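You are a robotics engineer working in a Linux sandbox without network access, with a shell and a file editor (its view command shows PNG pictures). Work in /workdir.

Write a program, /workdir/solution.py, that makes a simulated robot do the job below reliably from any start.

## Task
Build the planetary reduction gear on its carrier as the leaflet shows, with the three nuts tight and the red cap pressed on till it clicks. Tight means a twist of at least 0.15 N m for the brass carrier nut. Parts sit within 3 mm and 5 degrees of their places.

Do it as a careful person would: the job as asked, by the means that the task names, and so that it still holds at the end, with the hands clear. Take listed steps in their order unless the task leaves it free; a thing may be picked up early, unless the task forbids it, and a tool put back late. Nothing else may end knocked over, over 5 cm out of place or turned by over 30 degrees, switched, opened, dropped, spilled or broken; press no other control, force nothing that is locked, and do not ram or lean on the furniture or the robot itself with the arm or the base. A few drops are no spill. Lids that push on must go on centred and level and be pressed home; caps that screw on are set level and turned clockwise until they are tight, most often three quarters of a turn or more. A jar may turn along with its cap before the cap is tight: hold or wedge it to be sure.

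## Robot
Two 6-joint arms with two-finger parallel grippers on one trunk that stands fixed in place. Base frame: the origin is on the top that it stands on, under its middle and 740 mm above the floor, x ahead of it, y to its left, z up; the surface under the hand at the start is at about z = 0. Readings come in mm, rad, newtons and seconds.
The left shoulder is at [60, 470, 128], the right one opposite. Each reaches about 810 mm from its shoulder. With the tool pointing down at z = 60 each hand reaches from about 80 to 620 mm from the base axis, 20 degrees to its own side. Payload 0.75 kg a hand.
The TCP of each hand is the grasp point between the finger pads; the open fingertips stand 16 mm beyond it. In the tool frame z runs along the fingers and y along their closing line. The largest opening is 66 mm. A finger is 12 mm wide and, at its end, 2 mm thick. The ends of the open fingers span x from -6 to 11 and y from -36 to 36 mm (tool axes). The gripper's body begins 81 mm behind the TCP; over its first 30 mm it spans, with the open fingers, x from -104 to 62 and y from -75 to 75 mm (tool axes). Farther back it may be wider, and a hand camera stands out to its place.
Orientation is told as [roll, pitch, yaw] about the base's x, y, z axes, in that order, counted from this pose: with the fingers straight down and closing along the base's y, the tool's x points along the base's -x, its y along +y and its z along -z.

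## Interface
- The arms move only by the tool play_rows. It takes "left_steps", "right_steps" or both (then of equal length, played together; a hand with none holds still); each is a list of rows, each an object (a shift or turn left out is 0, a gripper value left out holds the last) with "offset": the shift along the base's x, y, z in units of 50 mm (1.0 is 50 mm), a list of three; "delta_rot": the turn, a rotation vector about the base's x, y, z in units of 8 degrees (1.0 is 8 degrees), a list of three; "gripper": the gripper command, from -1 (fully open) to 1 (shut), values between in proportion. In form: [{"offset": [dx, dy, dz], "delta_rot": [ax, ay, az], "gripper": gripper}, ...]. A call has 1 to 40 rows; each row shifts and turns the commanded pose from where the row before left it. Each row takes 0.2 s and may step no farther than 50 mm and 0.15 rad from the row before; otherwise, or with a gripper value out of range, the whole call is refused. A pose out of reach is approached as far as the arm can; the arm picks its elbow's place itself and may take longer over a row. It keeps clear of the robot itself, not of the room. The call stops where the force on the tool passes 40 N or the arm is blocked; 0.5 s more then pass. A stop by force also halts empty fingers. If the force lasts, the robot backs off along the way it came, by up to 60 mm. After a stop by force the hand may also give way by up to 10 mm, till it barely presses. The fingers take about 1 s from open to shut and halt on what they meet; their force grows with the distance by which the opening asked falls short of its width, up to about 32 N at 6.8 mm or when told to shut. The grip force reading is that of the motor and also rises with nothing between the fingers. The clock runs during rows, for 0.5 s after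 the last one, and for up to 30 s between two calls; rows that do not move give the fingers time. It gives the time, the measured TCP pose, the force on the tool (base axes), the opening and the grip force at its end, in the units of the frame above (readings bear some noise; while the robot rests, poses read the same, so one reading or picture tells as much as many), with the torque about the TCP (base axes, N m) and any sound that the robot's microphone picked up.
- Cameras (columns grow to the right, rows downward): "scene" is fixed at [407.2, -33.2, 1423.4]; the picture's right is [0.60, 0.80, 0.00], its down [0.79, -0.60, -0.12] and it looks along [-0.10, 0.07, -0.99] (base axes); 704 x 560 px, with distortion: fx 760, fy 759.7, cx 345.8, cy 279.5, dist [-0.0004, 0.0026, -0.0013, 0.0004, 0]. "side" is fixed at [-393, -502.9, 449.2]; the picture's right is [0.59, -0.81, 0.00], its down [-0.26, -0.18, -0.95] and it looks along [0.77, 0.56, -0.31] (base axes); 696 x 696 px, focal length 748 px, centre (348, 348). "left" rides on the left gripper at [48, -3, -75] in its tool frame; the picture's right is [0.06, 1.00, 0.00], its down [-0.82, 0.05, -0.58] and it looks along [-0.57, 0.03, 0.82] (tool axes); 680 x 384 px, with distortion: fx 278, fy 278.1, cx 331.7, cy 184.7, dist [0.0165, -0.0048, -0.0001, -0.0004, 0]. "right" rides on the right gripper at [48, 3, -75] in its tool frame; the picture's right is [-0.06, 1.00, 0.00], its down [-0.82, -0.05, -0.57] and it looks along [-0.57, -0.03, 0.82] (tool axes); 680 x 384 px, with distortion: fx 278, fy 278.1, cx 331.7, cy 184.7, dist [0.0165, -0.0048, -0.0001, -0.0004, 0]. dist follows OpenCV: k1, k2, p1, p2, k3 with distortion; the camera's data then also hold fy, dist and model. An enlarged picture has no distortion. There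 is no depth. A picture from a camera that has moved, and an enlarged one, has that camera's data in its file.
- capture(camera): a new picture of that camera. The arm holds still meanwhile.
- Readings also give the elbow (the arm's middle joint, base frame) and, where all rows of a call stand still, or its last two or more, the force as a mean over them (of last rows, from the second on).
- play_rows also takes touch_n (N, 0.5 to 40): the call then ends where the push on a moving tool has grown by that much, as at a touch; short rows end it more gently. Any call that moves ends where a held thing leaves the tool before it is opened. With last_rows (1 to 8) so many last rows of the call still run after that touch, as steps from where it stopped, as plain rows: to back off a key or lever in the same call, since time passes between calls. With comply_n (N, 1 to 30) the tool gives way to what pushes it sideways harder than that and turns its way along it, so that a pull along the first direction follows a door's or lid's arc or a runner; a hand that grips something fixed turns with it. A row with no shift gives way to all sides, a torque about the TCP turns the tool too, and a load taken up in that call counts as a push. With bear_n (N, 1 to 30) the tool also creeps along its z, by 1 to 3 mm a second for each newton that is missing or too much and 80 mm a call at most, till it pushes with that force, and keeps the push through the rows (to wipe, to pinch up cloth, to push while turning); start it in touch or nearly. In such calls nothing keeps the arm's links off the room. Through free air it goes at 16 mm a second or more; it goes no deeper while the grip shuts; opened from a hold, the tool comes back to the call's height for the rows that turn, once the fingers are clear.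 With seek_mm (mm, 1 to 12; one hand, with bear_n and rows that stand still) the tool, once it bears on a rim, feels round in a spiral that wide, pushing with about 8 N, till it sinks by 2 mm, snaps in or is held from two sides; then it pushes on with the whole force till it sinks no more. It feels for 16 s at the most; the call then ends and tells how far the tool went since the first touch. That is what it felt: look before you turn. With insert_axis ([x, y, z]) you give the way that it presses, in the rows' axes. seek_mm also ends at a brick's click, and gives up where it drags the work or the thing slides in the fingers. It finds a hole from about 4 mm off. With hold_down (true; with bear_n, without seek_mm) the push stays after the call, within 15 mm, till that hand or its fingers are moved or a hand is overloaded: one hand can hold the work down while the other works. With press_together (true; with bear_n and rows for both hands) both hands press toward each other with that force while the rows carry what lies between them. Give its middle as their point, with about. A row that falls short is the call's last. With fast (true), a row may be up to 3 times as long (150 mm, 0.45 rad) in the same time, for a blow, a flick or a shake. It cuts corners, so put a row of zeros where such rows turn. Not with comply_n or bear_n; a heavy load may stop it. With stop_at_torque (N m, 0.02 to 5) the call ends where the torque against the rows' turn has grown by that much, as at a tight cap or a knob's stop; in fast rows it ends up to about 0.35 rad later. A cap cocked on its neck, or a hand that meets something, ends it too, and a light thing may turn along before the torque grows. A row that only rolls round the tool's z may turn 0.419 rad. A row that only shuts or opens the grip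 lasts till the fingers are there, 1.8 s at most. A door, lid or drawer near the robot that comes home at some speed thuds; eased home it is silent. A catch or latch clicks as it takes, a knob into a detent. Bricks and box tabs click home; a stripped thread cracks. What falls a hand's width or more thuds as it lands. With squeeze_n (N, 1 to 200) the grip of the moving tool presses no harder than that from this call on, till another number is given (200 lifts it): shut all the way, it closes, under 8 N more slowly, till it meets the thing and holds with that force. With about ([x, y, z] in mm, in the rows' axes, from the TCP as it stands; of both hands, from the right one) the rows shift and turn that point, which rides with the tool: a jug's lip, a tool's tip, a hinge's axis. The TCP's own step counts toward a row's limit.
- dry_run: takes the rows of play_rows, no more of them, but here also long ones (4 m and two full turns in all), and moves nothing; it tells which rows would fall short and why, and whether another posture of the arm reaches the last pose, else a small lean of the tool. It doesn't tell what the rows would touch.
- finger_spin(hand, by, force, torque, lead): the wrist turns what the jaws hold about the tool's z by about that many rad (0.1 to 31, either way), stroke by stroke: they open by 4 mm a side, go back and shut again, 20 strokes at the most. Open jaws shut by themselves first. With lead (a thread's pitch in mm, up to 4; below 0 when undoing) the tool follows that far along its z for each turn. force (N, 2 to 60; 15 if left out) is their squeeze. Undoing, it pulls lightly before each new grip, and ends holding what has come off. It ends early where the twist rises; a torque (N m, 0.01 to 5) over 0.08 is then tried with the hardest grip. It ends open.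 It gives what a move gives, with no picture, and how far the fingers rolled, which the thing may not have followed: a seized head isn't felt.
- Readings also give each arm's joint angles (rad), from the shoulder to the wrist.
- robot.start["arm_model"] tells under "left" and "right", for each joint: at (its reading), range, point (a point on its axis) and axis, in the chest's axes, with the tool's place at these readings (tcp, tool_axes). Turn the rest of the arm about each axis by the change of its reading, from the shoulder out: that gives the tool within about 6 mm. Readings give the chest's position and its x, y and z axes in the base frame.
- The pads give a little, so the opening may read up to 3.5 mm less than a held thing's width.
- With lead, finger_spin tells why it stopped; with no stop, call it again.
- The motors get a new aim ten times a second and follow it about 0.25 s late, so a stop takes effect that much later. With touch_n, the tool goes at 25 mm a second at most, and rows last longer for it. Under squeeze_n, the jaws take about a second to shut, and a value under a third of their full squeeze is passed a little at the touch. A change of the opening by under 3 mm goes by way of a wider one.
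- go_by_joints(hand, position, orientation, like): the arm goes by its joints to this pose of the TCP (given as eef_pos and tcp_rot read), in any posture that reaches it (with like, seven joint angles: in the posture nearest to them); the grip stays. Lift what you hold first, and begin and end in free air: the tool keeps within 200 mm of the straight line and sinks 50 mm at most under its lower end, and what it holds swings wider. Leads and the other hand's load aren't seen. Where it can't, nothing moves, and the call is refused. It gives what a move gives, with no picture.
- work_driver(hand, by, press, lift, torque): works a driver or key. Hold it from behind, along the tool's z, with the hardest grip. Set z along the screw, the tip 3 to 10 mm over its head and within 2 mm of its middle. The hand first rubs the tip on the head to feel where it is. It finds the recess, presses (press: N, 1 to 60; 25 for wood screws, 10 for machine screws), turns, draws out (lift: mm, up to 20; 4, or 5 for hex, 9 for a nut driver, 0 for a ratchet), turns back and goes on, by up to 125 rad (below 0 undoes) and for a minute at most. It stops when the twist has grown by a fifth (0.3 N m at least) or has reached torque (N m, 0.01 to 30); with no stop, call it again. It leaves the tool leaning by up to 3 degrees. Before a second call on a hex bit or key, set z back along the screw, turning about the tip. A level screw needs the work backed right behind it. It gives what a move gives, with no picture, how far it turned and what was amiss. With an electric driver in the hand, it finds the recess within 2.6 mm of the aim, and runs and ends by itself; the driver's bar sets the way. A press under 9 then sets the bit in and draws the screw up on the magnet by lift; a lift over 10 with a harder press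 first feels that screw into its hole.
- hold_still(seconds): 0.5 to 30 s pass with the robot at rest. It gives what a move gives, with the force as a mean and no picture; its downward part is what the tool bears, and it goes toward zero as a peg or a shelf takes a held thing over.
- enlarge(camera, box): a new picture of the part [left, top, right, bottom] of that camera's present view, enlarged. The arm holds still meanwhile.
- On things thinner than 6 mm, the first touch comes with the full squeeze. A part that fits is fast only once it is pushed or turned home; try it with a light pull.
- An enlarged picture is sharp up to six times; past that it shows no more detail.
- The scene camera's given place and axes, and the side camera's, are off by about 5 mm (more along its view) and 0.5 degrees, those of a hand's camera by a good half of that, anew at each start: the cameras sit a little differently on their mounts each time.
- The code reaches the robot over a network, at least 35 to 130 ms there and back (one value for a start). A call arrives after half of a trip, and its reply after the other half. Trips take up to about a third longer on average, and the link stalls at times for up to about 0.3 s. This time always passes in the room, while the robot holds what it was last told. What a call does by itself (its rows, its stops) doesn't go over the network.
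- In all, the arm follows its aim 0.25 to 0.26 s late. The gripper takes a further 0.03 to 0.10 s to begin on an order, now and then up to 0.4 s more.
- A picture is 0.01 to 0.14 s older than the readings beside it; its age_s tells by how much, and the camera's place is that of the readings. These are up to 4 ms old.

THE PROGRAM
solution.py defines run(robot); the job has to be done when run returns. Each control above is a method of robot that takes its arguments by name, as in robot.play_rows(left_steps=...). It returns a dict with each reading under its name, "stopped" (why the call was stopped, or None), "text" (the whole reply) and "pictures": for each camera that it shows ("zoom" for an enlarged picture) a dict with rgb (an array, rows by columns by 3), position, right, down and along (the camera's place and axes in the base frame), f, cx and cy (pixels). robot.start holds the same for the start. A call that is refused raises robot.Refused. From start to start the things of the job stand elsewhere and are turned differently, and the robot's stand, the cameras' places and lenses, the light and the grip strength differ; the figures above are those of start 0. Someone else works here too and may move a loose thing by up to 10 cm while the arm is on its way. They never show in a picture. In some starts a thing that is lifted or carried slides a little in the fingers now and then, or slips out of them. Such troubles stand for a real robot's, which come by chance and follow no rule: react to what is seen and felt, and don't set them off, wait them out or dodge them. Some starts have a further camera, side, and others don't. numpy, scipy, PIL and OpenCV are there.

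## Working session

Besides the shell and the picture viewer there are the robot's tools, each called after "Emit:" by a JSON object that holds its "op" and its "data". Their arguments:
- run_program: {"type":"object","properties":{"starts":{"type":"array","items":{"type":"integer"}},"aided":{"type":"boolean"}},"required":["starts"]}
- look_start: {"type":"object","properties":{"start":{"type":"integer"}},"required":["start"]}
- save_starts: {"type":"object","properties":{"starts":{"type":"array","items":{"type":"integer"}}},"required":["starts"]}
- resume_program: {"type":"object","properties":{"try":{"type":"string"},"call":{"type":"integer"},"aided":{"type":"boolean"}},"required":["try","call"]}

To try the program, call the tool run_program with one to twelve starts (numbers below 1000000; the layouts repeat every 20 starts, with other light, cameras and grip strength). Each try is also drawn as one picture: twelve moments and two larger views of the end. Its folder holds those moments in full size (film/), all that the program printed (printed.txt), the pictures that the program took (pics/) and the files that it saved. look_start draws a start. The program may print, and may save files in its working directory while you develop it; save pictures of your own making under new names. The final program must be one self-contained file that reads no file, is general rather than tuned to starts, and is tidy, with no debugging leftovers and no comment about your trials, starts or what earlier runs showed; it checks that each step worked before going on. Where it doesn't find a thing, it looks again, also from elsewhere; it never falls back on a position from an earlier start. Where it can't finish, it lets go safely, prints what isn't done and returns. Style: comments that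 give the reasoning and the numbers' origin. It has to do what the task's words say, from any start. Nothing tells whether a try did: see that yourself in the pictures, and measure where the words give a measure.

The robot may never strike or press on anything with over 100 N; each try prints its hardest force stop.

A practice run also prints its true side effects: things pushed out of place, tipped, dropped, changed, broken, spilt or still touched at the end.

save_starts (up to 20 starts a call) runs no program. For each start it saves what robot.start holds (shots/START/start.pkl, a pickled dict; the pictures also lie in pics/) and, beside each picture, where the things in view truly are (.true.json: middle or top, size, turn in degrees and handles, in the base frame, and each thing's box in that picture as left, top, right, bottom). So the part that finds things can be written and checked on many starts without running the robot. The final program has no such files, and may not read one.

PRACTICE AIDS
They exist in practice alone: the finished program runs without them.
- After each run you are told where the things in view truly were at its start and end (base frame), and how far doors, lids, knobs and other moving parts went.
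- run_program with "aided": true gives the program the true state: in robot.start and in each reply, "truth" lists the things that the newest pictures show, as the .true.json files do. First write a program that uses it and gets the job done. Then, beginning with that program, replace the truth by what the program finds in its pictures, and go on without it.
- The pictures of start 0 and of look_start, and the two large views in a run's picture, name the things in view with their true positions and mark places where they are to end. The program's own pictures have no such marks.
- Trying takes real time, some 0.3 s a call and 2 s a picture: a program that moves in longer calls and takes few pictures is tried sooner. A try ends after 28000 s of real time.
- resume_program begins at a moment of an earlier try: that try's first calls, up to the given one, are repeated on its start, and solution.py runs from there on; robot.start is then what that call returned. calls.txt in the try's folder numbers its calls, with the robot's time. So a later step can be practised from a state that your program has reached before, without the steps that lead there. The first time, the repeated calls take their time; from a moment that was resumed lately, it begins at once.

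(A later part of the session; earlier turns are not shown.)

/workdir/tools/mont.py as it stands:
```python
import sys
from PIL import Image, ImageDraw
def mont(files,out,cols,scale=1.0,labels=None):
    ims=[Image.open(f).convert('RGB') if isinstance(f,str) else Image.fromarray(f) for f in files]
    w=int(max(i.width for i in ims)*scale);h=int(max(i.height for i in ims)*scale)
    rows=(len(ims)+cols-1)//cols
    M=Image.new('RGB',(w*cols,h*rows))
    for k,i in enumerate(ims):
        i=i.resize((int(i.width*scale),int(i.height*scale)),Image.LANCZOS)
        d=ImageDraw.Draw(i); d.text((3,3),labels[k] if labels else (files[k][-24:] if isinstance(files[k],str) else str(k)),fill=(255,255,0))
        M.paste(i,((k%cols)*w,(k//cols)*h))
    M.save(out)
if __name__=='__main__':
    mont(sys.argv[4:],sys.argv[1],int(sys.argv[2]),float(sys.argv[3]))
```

Emit:
{"op": "run_program", "data": {"starts": [4]}}

```text
start 4: the program ran to its end; ended at 3 s after 10 calls; force stops 0; side effects: none; picture: runs/002_start4/film.png
truly, at the start (base frame, mm): planet pin middle [362.0, -235.0, 30.0], turned -45.0 degrees; brass planet washer middle [295.0, -55.0, 23.0], turned -90.0 degrees; needle roller cage middle [288.0, 310.0, 20.0], turned 88.0 degrees; planet gear middle [158.0, 215.0, 14.0], turned -123.0 degrees; planet pin middle [355.0, -270.0, 30.0], turned 84.0 degrees; brass planet washer middle [295.0, -113.0, 23.0], turned -90.0 degrees; needle roller cage middle [328.0, 388.0, 20.0], turned 63.0 degrees; planet gear middle [163.0, 310.0, 15.0], turned 110.0 degrees; planet pin middle [512.0, -171.0, 18.0], turned 167.0 degrees; brass planet washer middle [295.0, -171.0, 23.0], turned -90.0 degrees; needle roller cage middle [403.0, 345.0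, 20.0], turned 33.0 degrees; planet gear middle [239.0, 198.0, 20.0], turned -20.0 degrees; copper thrust ring middle [420.0, 35.0, 23.0], turned -90.0 degrees; sun gear middle [420.0, 125.0, 29.0], turned -90.0 degrees; annulus gear middle [401.0, 236.0, 22.0], turned 96.0 degrees; carrier cover middle [403.0, -85.0, 30.0], turned -90.0 degrees
truly, at the end (base frame, mm): planet pin middle [362.0, -235.0, 30.0], turned -45.0 degrees; brass planet washer middle [295.0, -55.0, 23.0], turned -90.0 degrees; needle roller cage middle [288.0, 310.0, 20.0], turned 88.0 degrees; planet gear middle [158.0, 215.0, 14.0], turned -123.0 degrees; planet pin middle [355.0, -270.0, 30.0], turned 84.0 degrees; brass planet washer middle [295.0, -113.0, 23.0], turned -90.0 degrees; needle roller cage middle [328.0, 388.0, 20.0], turned 63.0 degrees; planet gear middle [163.0, 310.0, 15.0], turned 110.0 degrees; planet pin middle [512.0, -171.0, 18.0], turned 167.0 degrees; brass planet washer middle [295.0, -171.0, 23.0], turned -90.0 degrees; needle roller cage middle [403.0, 345.0, 20.0], turned 33.0 degrees; planet gear middle [239.0, 198.0, 20.0], turned -20.0 degrees; copper thrust ring middle [420.0, 35.0, 23.0], turned -90.0 degrees; sun gear middle [420.0, 125.0, 29.0], turned -90.0 degrees; annulus gear middle [401.0, 236.0, 22.0], turned 96.0 degrees; carrier cover middle [403.0, -85.0, 30.0], turned -90.0 degrees
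e_s': 0.056, 'rgb': (563, 704, 3)}
5.03 times; it has an f, cx and cy of its own
{'position': array([   3.6,   18. , 1086.6]), 'right': array([ 0.1094, -0.994 ,  0.    ]), 'down': array([-0.9539, -0.1049, -0.2811]), 'along': array([ 0.2794,  0.0307, -0.9597]), 'f': 3107.4, 'cx': 3.9, 'cy': 1201.1, 'age_s': 0.109, 'rgb': (563, 704, 3)}
4.86 times; it has an f, cx and cy of its own
{'position': array([   3.6,   18. , 1086.6]), 'right': array([ 0.1094, -0.994 ,  0.    ]), 'down': array([-0.9539, -0.1049, -0.2811]), 'along': array([ 0.2794,  0.0307, -0.9597]), 'f': 3287.2, 'cx': 656.9, 'cy': 1062.1, 'age_s': 0.086, 'rgb': (563, 704, 3)}
5.14 times; it has an f, cx and cy of its own
{'position': array([   3.6,   18. , 1086.6]), 'right': array([ 0.1094, -0.994 ,  0.    ]), 'down': array([-0.9539, -0.1049, -0.2811]), 'along': array([ 0.2794,  0.0307, -0.9597]), 'f': 3107.4, 'cx': 3.9, 'cy': 983.1, 'age_s': 0.063, 'rgb': (563, 704, 3)}
4.86 times; it has an f, cx and cy of its own
{'position': array([   3.6,   18. , 1086.6]), 'right': array([ 0.1094, -0.994 ,  0.    ]), 'down': array([-0.9539, -0.1049, -0.2811]), 'along': array([ 0.2794,  0.0307, -0.9597]), 'f': 3337.0, 'cx': 656.1, 'cy': 878.5, 'age_s': 0.106, 'rgb': (563, 704, 3)}
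5.22 times; it has an f, cx and cy of its own
{'position': array([   3.6,   18. , 1086.6]), 'right': array([ 0.1094, -0.994 ,  0.    ]), 'down': array([-0.9539, -0.1049, -0.2811]), 'along': array([ 0.2794,  0.0307, -0.9597]), 'f': 3218.1, 'cx': 29.1, 'cy': 832.1, 'age_s': 0.083, 'rgb': (563, 704, 3)}
5.03 times; it has an f, cx and cy of its own
{'position': array([   3.6,   18. , 1086.6]), 'right': array([ 0.1094, -0.994 ,  0.    ]), 'down': array([-0.9539, -0.1049, -0.2811]), 'along': array([ 0.2794,  0.0307, -0.9597]), 'f': 3269.7, 'cx': 458.2, 'cy': 99.7, 'age_s': 0.06, 'rgb': (563, 704, 3)}
5.11 times; it has an f, cx and cy of its own
{'position': array([   3.6,   18. , 1086.6]), 'right': array([ 0.1094, -0.994 ,  0.    ]), 'down': array([-0.9539, -0.1049, -0.2811]), 'along': array([ 0.2794,  0.0307, -0.9597]), 'f': 2250.6, 'cx': 548.3, 'cy': 455.5, 'age_s': 0.076, 'rgb': (563, 704, 3)}
3.52 times; it has an f, cx and cy of its own
{'position': array([   3.6,   18. , 1086.6]), 'right': array([ 0.1094, -0.994 ,  0.    ]), 'down': array([-0.9539, -0.1049, -0.2811]), 'along': array([ 0.2794,  0.0307, -0.9597]), 'f': 2249.8, 'cx': -85.0, 'cy': 244.3, 'age_s': 0.093, 'rgb': (563, 704, 3)}
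3.52 times; it has an f, cx and cy of its own
```

```bash
cd /workdir; ls -R runs/002_start4; cat runs/002_start4/printed.txt | head -5; cat runs/002_start4/calls.txt; cd runs/002_start4; python3 ../../tools/mont.py ../../view/leaf.png 2 1.3 z1.png z2.png z3.png z4.png z5.png z6.png;  python3 ../../tools/mont.py ../../view/parts.png 2 1.3 z7.png z8.png z9.png z0.png
```

```text
runs/002_start4:
calls.txt
film
film.png
pics
printed.txt
solution.py
z0.png
z1.png
z2.png
z3.png
z4.png
z5.png
z6.png
z7.png
z8.png
z9.png

runs/002_start4/film:
00_0s.png
01_0s.png
02_0s.png
03_0s.png
04_0s.png
05_0s.png
06_3s.png
07_3s.png
08_3s.png
09_3s.png
10_3s.png
11_3s.png

runs/002_start4/pics:
000_left.json
000_left.png
000_right.json
000_right.png
000_scene.json
000_scene.png
000_side.json
000_side.png
001_zoom.json
001_zoom.png
002_zoom.json
002_zoom.png
003_zoom.json
003_zoom.png
004_zoom.json
004_zoom.png
005_zoom.json
005_zoom.png
006_zoom.json
006_zoom.png
007_zoom.json
007_zoom.png
008_zoom.json
008_zoom.png
009_zoom.json
009_zoom.png
010_zoom.json
010_zoom.png
dict_keys(['scene', 'right', 'left', 'side'])
['Refused', 'start']
{'position': array([   3.6,   18. , 1086.6]), 'right': array([ 0.1094, -0.994 ,  0.    ]), 'down': array([-0.9539, -0.1049, -0.2811]), 'along': array([ 0.2794,  0.0307, -0.9597]), 'f': 1608.6, 'cx': 341.5, 'cy': 707.3, 'age_s': 0.059, 'rgb': (563, 704, 3)}
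2.52 times; it has an f, cx and cy of its own
{'position': array([   3.6,   18. , 1086.6]), 'right': array([ 0.1094, -0.994 ,  0.    ]), 'down': array([-0.9539, -0.1049, -0.2811]), 'along': array([ 0.2794,  0.0307, -0.9597]), 'f': 3218.1, 'cx': 657.8, 'cy': 1259.2, 'age_s': 0.056, 'rgb': (563, 704, 3)}
1 0.1 s enlarge
2 0.4 s enlarge
3 0.7 s enlarge
4 1.1 s enlarge
5 1.4 s enlarge
6 1.7 s enlarge
7 2.0 s enlarge
8 2.3 s enlarge
9 2.6 s enlarge
10 3.0 s enlarge
```

View /workdir/view/leaf.png

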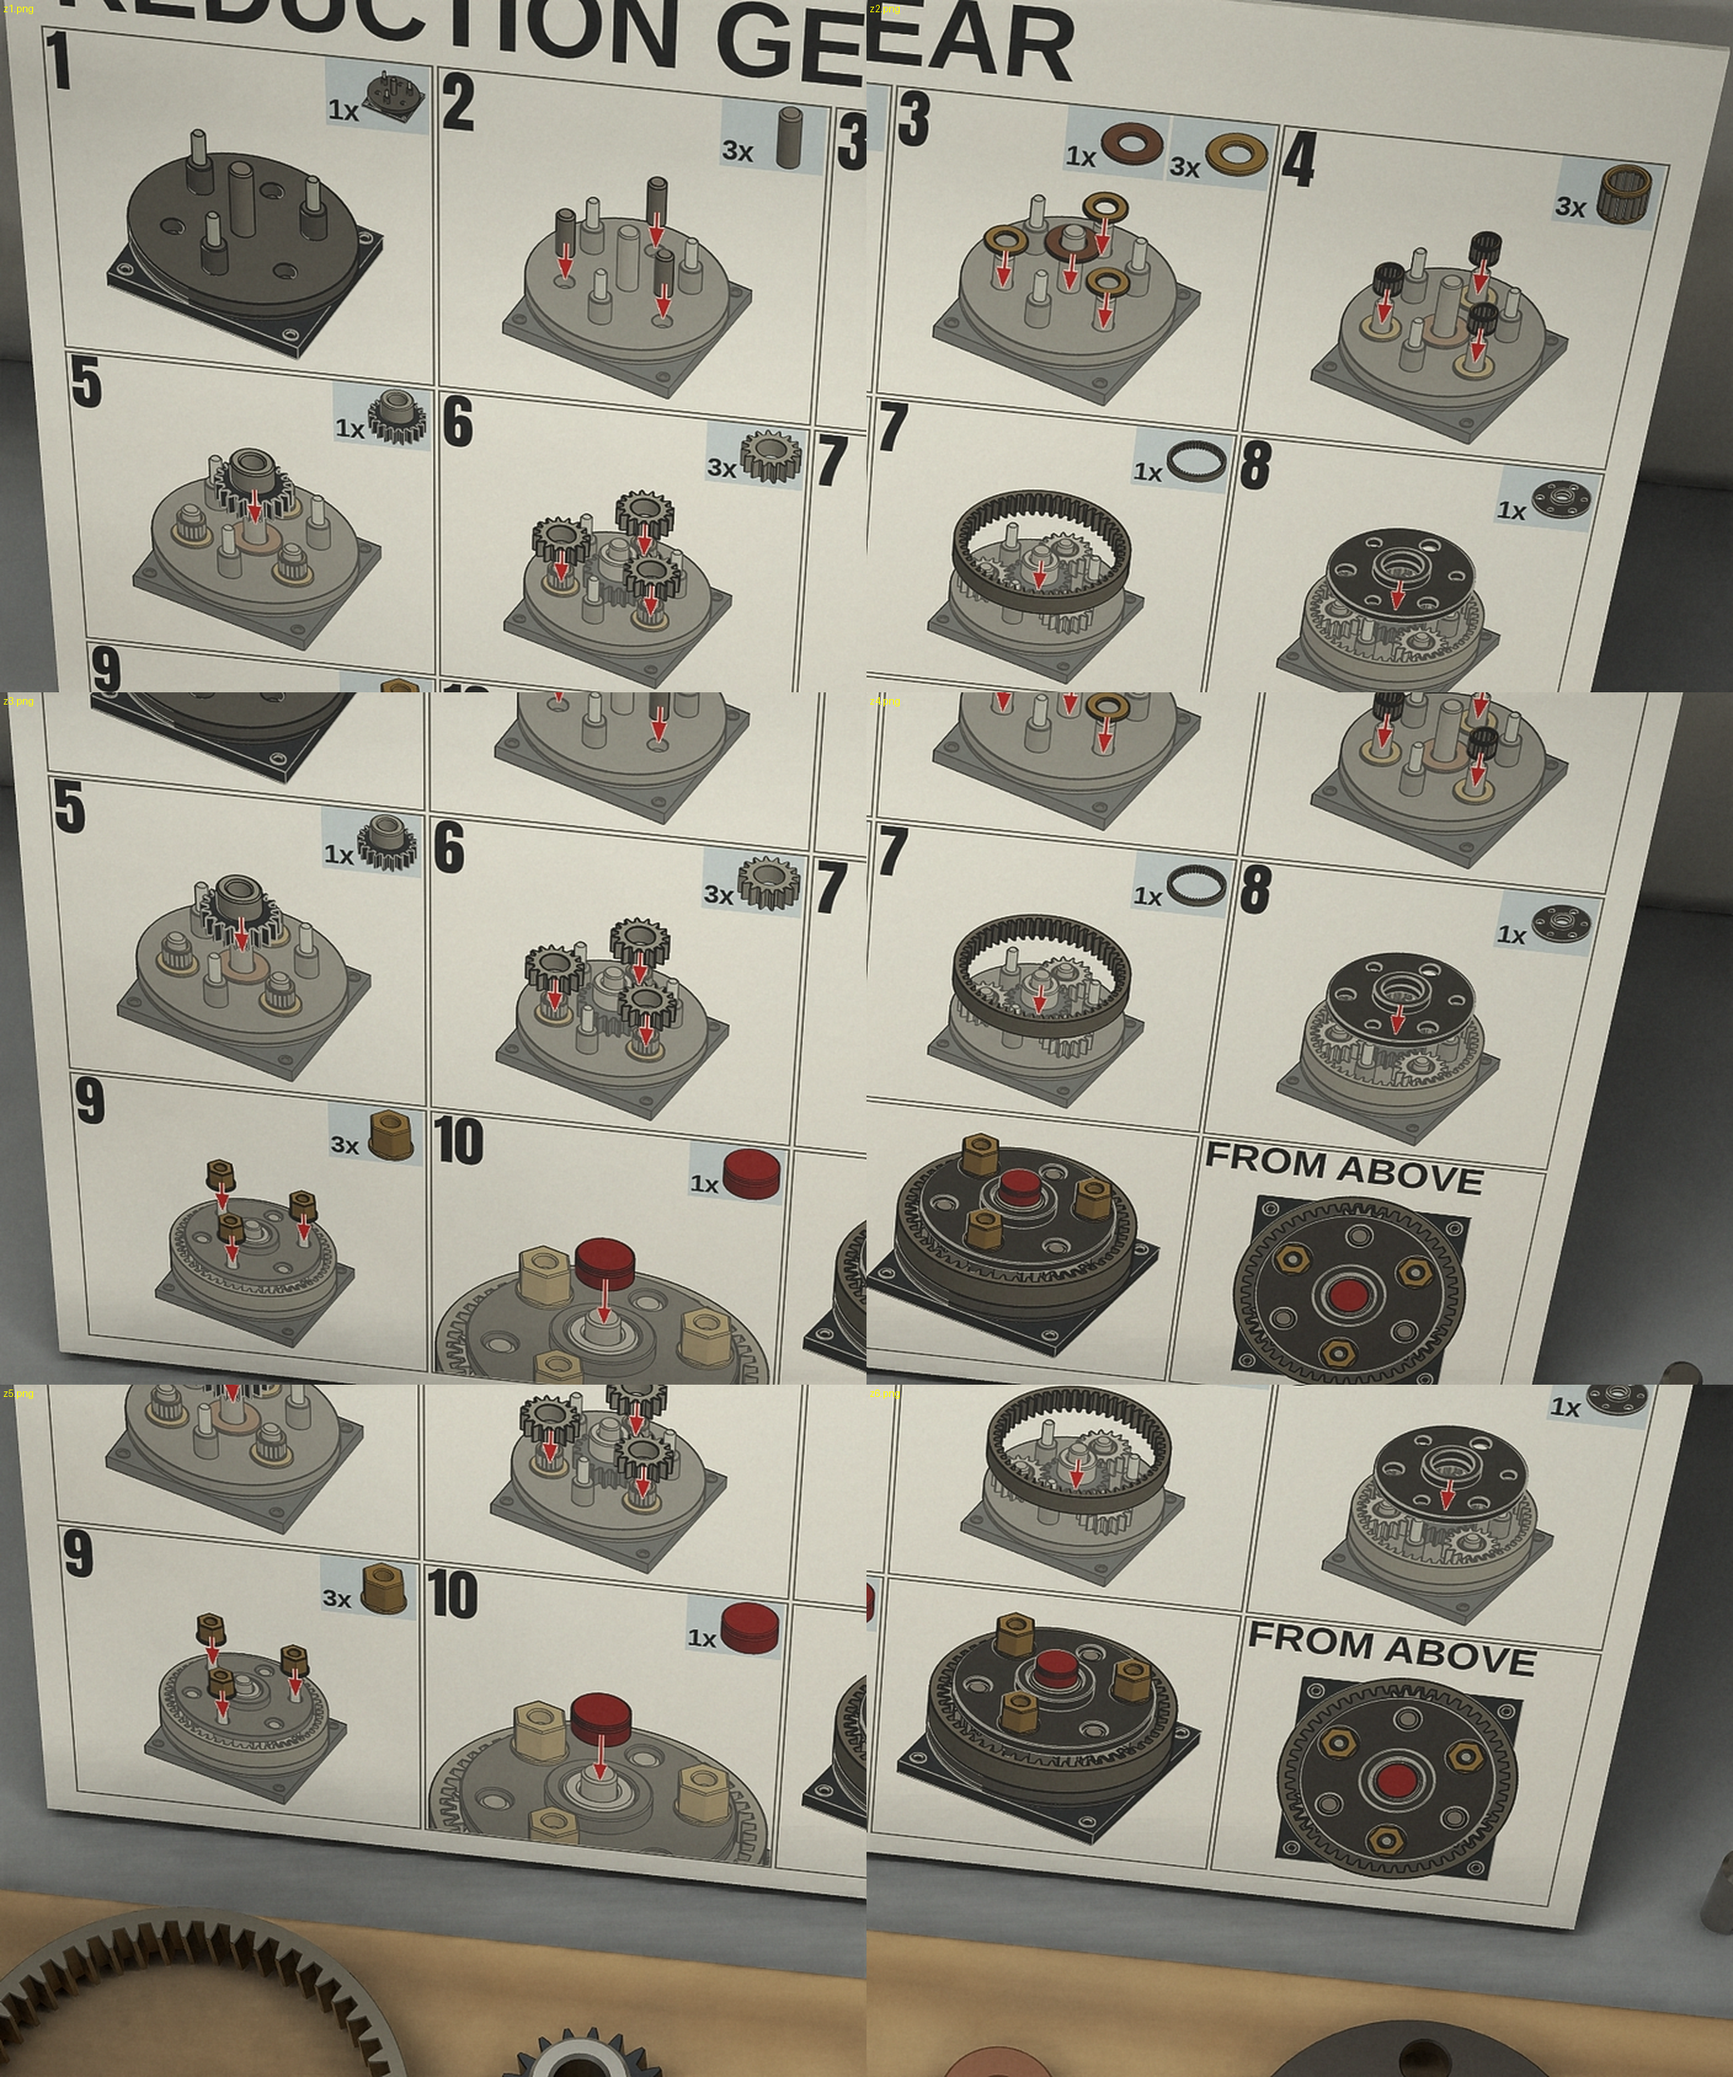

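View /workdir/view/parts.png

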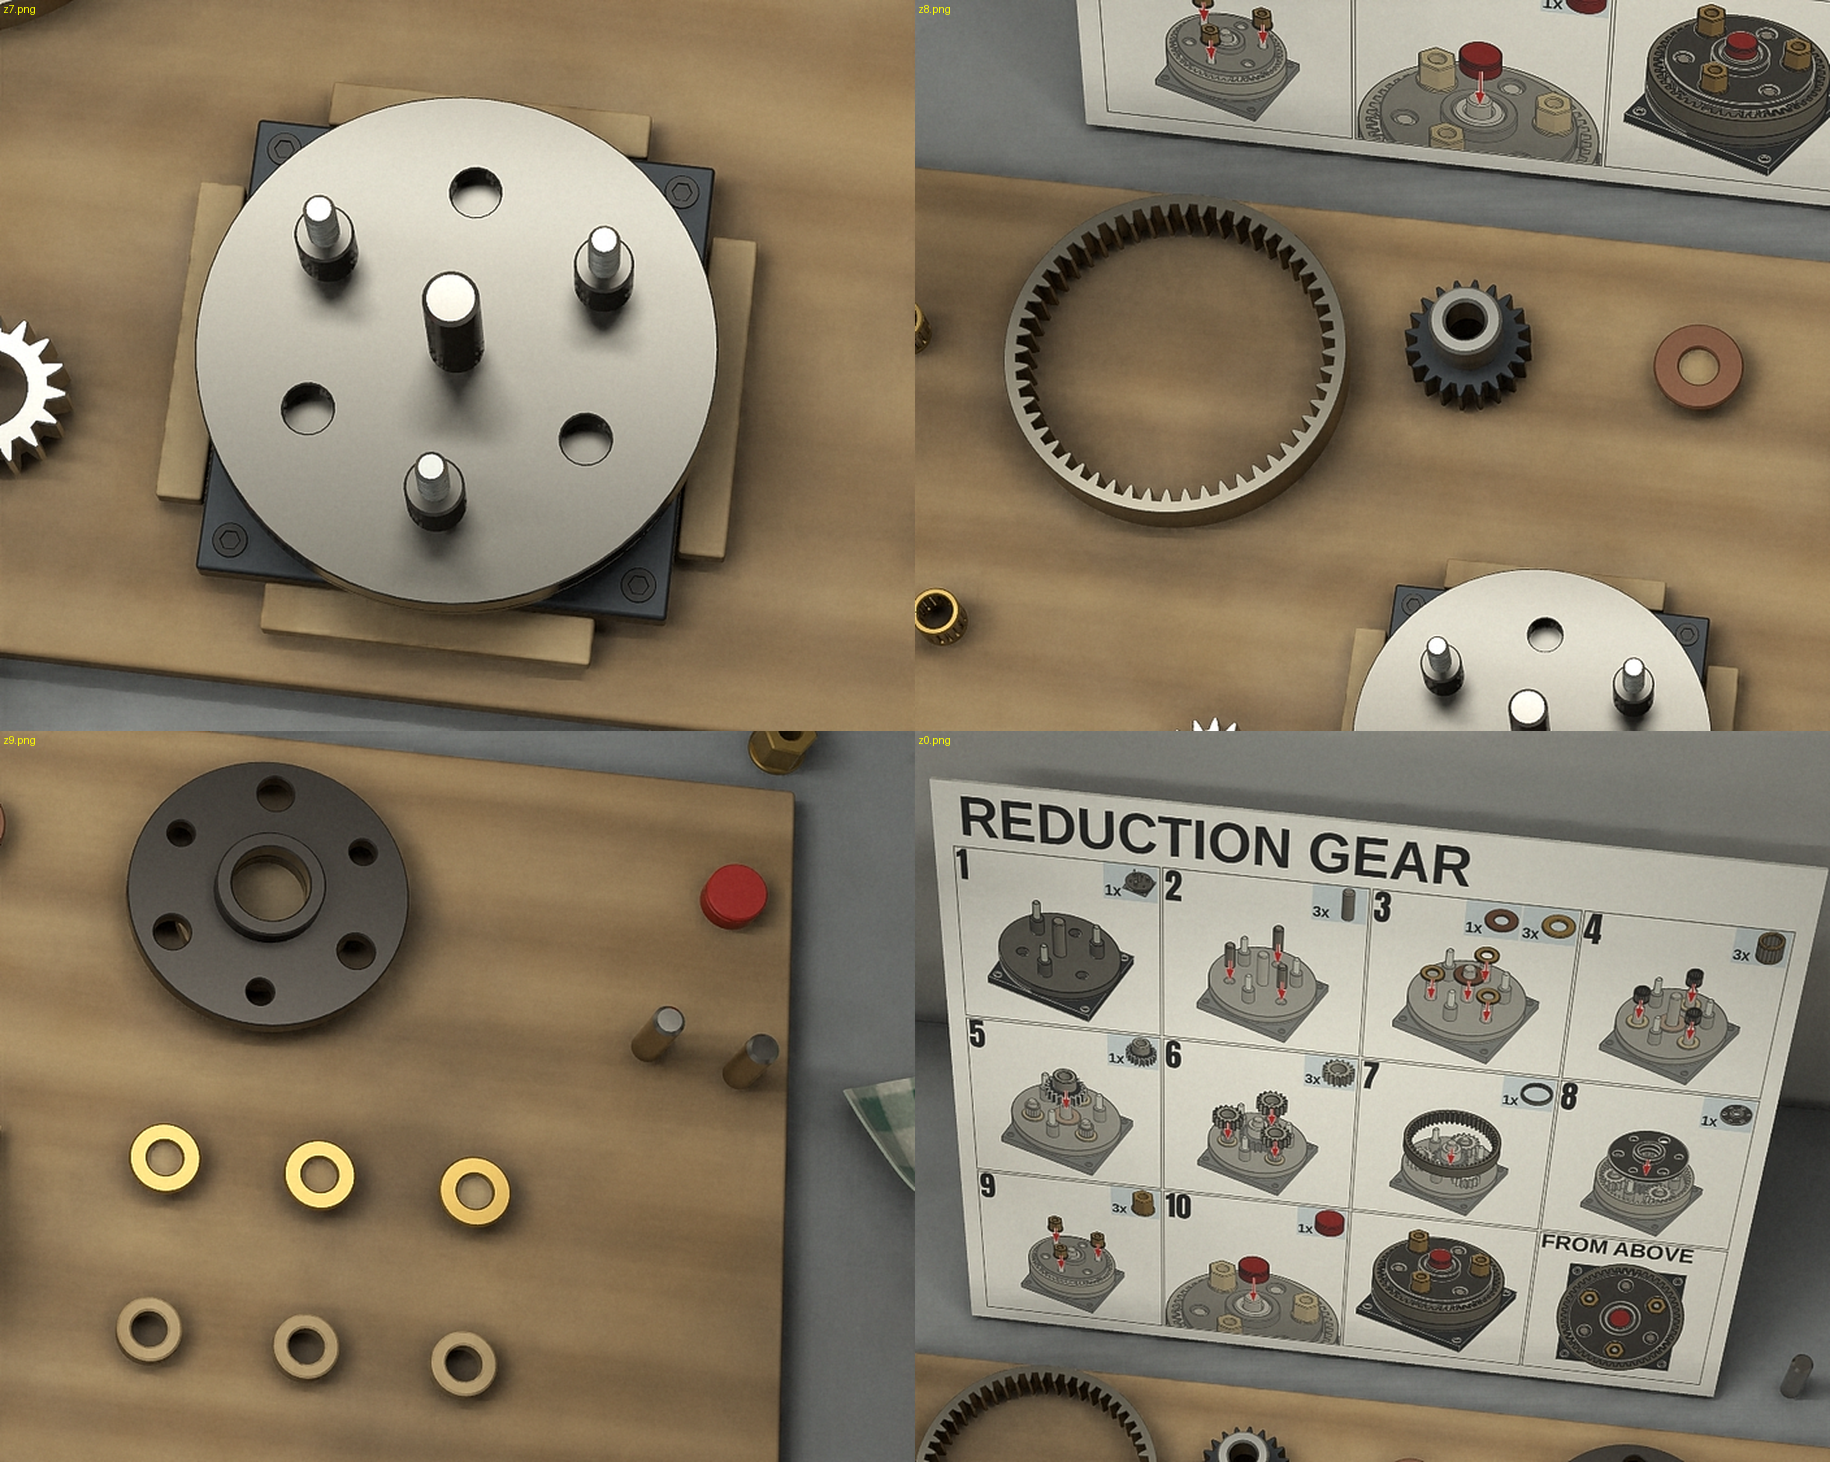

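```bash
cd /workdir; python3 - <<'E'
import json,glob
for s in range(20):
    th={}
    for f in glob.glob(f'/workdir/shots/{s}/pics/*.true.json'):
        for t in json.load(open(f))['things']:
            th[(t['name'],tuple(t['centre']))]=t
    o=f'{s}: '
    last=None
    for k in sorted(th):
        t=th[k]
        n={'annulus gear':'ANN','brass planet washer':'W','carrier cover':'COV','copper thrust ring':'TR','needle roller cage':'CAGE','planet gear':'PG','planet pin':'PIN','sun gear':'SUN'}.get(t['name'],t['name'])
        if n in('W','TR') and last==n: continue
        if n!=last: o+=' '+n
        last=n
        c=t['centre']; o+=f"({c[0]:.0f},{c[1]:.0f},{c[2]:.0f}"+(f" T{t['tilt']}" if t['tilt'] else '')+')'
    print(o)
E
cat > solution.py <<'E'
import numpy as np, time
from PIL import Image
def run(robot):
    t=time.time()
    r=robot.play_rows(left_steps=[{'offset':[0,0.8,0.1]}]*8,right_steps=[{'offset':[0,-0.3,0.1]}]*8)
    print(r['text']); print(r.keys(), r.get('pictures',{}).keys(),time.time()-t)
    t=time.time()
    r=robot.hold_still(seconds=1)
    print(r['text']); print(r.keys(), r.get('pictures',{}).keys(),time.time()-t)
    t=time.time()
    r=robot.capture(camera='scene')
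    print(r['text']); print(r.keys(), r.get('pictures',{}).keys(),time.time()-t)
    p=r['pictures']['scene']
    def proj(X):
        d=np.array(X)-p['position']; z=d@p['along']
        return np.array([p['cx']+p['f']*(d@p['right'])/z,p['cy']+p['f']*(d@p['down'])/z])
    k=0
    for y0,y1 in((-340,-20),(-40,270),(250,560)):
        P=np.array([proj([x,y,15]) for x in(130,590) for y in(y0,y1)])
        lo=np.maximum(P.min(0),0);hi=np.minimum(P.max(0),[704,560])
        t=time.time()
        r=robot.enlarge(camera='scene',box=[int(lo[0]),int(lo[1]),int(hi[0]),int(hi[1])])
        print(r['text'],r.keys(),time.time()-t)
    t=time.time()
    r=robot.enlarge(camera='left',box=[230,60,450,260]); print(r['text'],{a:(b if a!='rgb' else b.shape) for a,b in r['pictures']['zoom'].items()},time.time()-t)
    r=robot.enlarge(camera='left',box=[0,0,680,384]); print(r['text'],{a:(b if a!='rgb' else b.shape) for a,b in r['pictures']['zoom'].items()},time.time()-t)
    r=robot.dry_run(left_steps=[{'offset':[0,-10,-4]},{'offset':[0,-5,0]}]); print(r)
E
```

```text
0:  ANN(397,330,22) W(295,-121,23) COV(403,-35,30) TR(420,85,23) CAGE(154,251,9 T90)(193,386,20)(371,94,20) PG(217,461,20)(290,464,20)(292,381,20) PIN(184,-14,30)(376,-178,30)(500,-156,18) SUN(420,175,29)
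1:  ANN(395,393,22) W(345,-171,23) COV(453,-85,30) TR(470,35,23) CAGE(185,264,8)(345,218,20)(463,189,20) PG(199,160,8)(260,308,20)(281,183,20) PIN(235,258,30)(287,-214,30)(479,-314,6 T90) SUN(470,125,29)
2:  ANN(447,330,22) W(345,-121,23) COV(453,-35,30) TR(470,85,23) CAGE(262,334,20)(424,158,20)(478,141,20) PG(184,-31,8)(202,461,8)(277,509,16 T28) PIN(199,-166,18)(206,-90,6 T90)(249,-231,30) SUN(213,277,25 T24)
3:  ANN(447,330,22) W(345,-121,23) COV(453,-35,30) TR(470,85,23) CAGE(280,413,20)(368,227,20)(403,59,20) PG(213,289,15 T25)(220,377,18 T39)(250,508,17 T30) PIN(325,-191,30)(459,-216,30)(564,-109,18) SUN(455,171,29)
4:  ANN(401,236,22) W(295,-171,23) COV(403,-85,30) TR(420,35,23) CAGE(288,310,20)(328,388,20)(403,345,20) PG(158,215,14 T20)(163,310,15 T25)(239,198,20) PIN(355,-270,30)(362,-235,30)(512,-171,18) SUN(420,125,29)
5:  ANN(397,330,22) W(295,-121,23) COV(403,-35,30) TR(420,85,23) CAGE(192,447,20)(215,482,20)(235,284,20) PG(143,202,8)(271,369,20)(420,171,20) PIN(164,-197,18)(168,48,18)(259,21,30) SUN(324,445,29)
6:  ANN(447,280,22) W(345,-171,23) COV(453,-85,30) TR(470,35,23) CAGE(205,289,8)(364,412,20)(510,155,20) PG(230,450,17 T32)(327,332,20)(456,386,20) PIN(182,-102,18)(195,114,18)(204,-230,6 T90) SUN(255,221,29)
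7:  ANN(397,280,22) W(295,-171,23) COV(403,-85,30) TR(420,35,23) CAGE(212,428,20)(334,422,20)(358,142,20) PG(168,197,17 T32)(190,276,20)(264,258,20) PIN(155,73,18)(199,-133,30)(202,-316,18) SUN(435,170,29)
8:  ANN(447,330,22) W(345,-121,23) COV(453,-35,30) TR(470,85,23) CAGE(205,163,8)(291,496,20)(500,238,20) PG(234,459,20)(335,432,20)(409,462,20) PIN(202,50,18)(255,-148,30)(363,-177,30) SUN(198,101,17)
9:  ANN(440,289,22) W(345,-121,23) COV(453,-35,30) TR(470,85,23) CAGE(258,390,20)(305,490,20)(418,194,20) PG(203,323,8)(212,387,15 T24)(236,479,20) PIN(197,93,6 T90)(235,-225,30)(450,-258,6 T90) SUN(470,175,29)
10:  ANN(447,330,22) W(345,-121,23) COV(453,-35,30) TR(470,85,23) CAGE(253,327,20)(255,432,20)(315,453,20) PG(192,374,8)(196,306,8)(425,431,20) PIN(214,198,18)(225,-254,18)(226,-23,30) SUN(434,220,29)
11:  ANN(447,330,22) W(345,-121,23) COV(453,-35,30) TR(470,85,23) CAGE(211,316,9 T90)(263,353,20)(435,457,20) PG(199,237,8)(261,498,20)(342,474,20) PIN(190,66,6 T90)(268,-225,30)(453,-221,30) SUN(279,255,29)
12:  ANN(397,280,22) W(295,-171,23) COV(403,-85,30) TR(420,35,23) CAGE(220,358,20)(297,280,20)(363,37,20) PG(136,86,8)(198,455,18 T38)(322,386,20) PIN(135,-115,18)(257,-252,30)(328,-105,30) SUN(375,117,29)
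13:  ANN(397,280,22) W(295,-171,23) COV(403,-85,30) TR(420,35,23) CAGE(185,313,20)(197,-14,20)(339,175,20) PG(136,73,8)(239,319,20)(301,401,20) PIN(185,202,30)(422,-180,30)(464,-212,30) SUN(435,139,29)
14:  ANN(447,330,22) W(345,-121,23) COV(453,-35,30) TR(470,85,23) CAGE(210,79,8)(251,492,20)(417,458,20) PG(204,438,8)(312,274,20)(346,447,20) PIN(191,305,18)(208,134,6 T90)(547,-131,18) SUN(498,188,29)
15:  ANN(447,330,22) W(345,-121,23) COV(453,-35,30) TR(470,85,23) CAGE(202,284,8)(207,162,8)(213,404,8) PG(236,497,20)(342,279,20)(342,489,20) PIN(194,77,18)(203,41,18)(430,-228,30) SUN(446,219,29)
16:  ANN(424,375,22) W(295,-171,23) COV(403,-85,30) TR(420,35,23) CAGE(160,363,8)(308,222,20)(412,174,20) PG(153,117,8)(167,225,17 T30)(207,425,20) PIN(200,-74,30)(252,-20,30)(359,212,30) SUN(390,93,29)
17:  ANN(447,330,22) W(345,-121,23) COV(453,-35,30) TR(470,85,23) CAGE(214,478,8)(353,466,20)(401,191,20) PG(181,255,8)(194,368,8)(268,257,20) PIN(280,-192,30)(452,-111,30)(513,-190,30) SUN(341,374,29)
18:  ANN(447,330,22) W(345,-121,23) COV(453,-35,30) TR(470,85,23) CAGE(235,302,20)(357,433,20)(418,151,20) PG(198,105,8)(223,495,17 T31)(233,366,20) PIN(308,-35,30)(322,-247,18)(506,56,30) SUN(470,175,29)
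19:  ANN(447,280,22) W(345,-171,23) COV(453,-85,30) TR(470,35,23) CAGE(181,197,8)(189,3,8)(401,119,20) PG(193,107,8)(308,392,20)(388,408,20) PIN(206,-35,6 T90)(411,-280,30)(547,-162,18) SUN(470,125,29)
```

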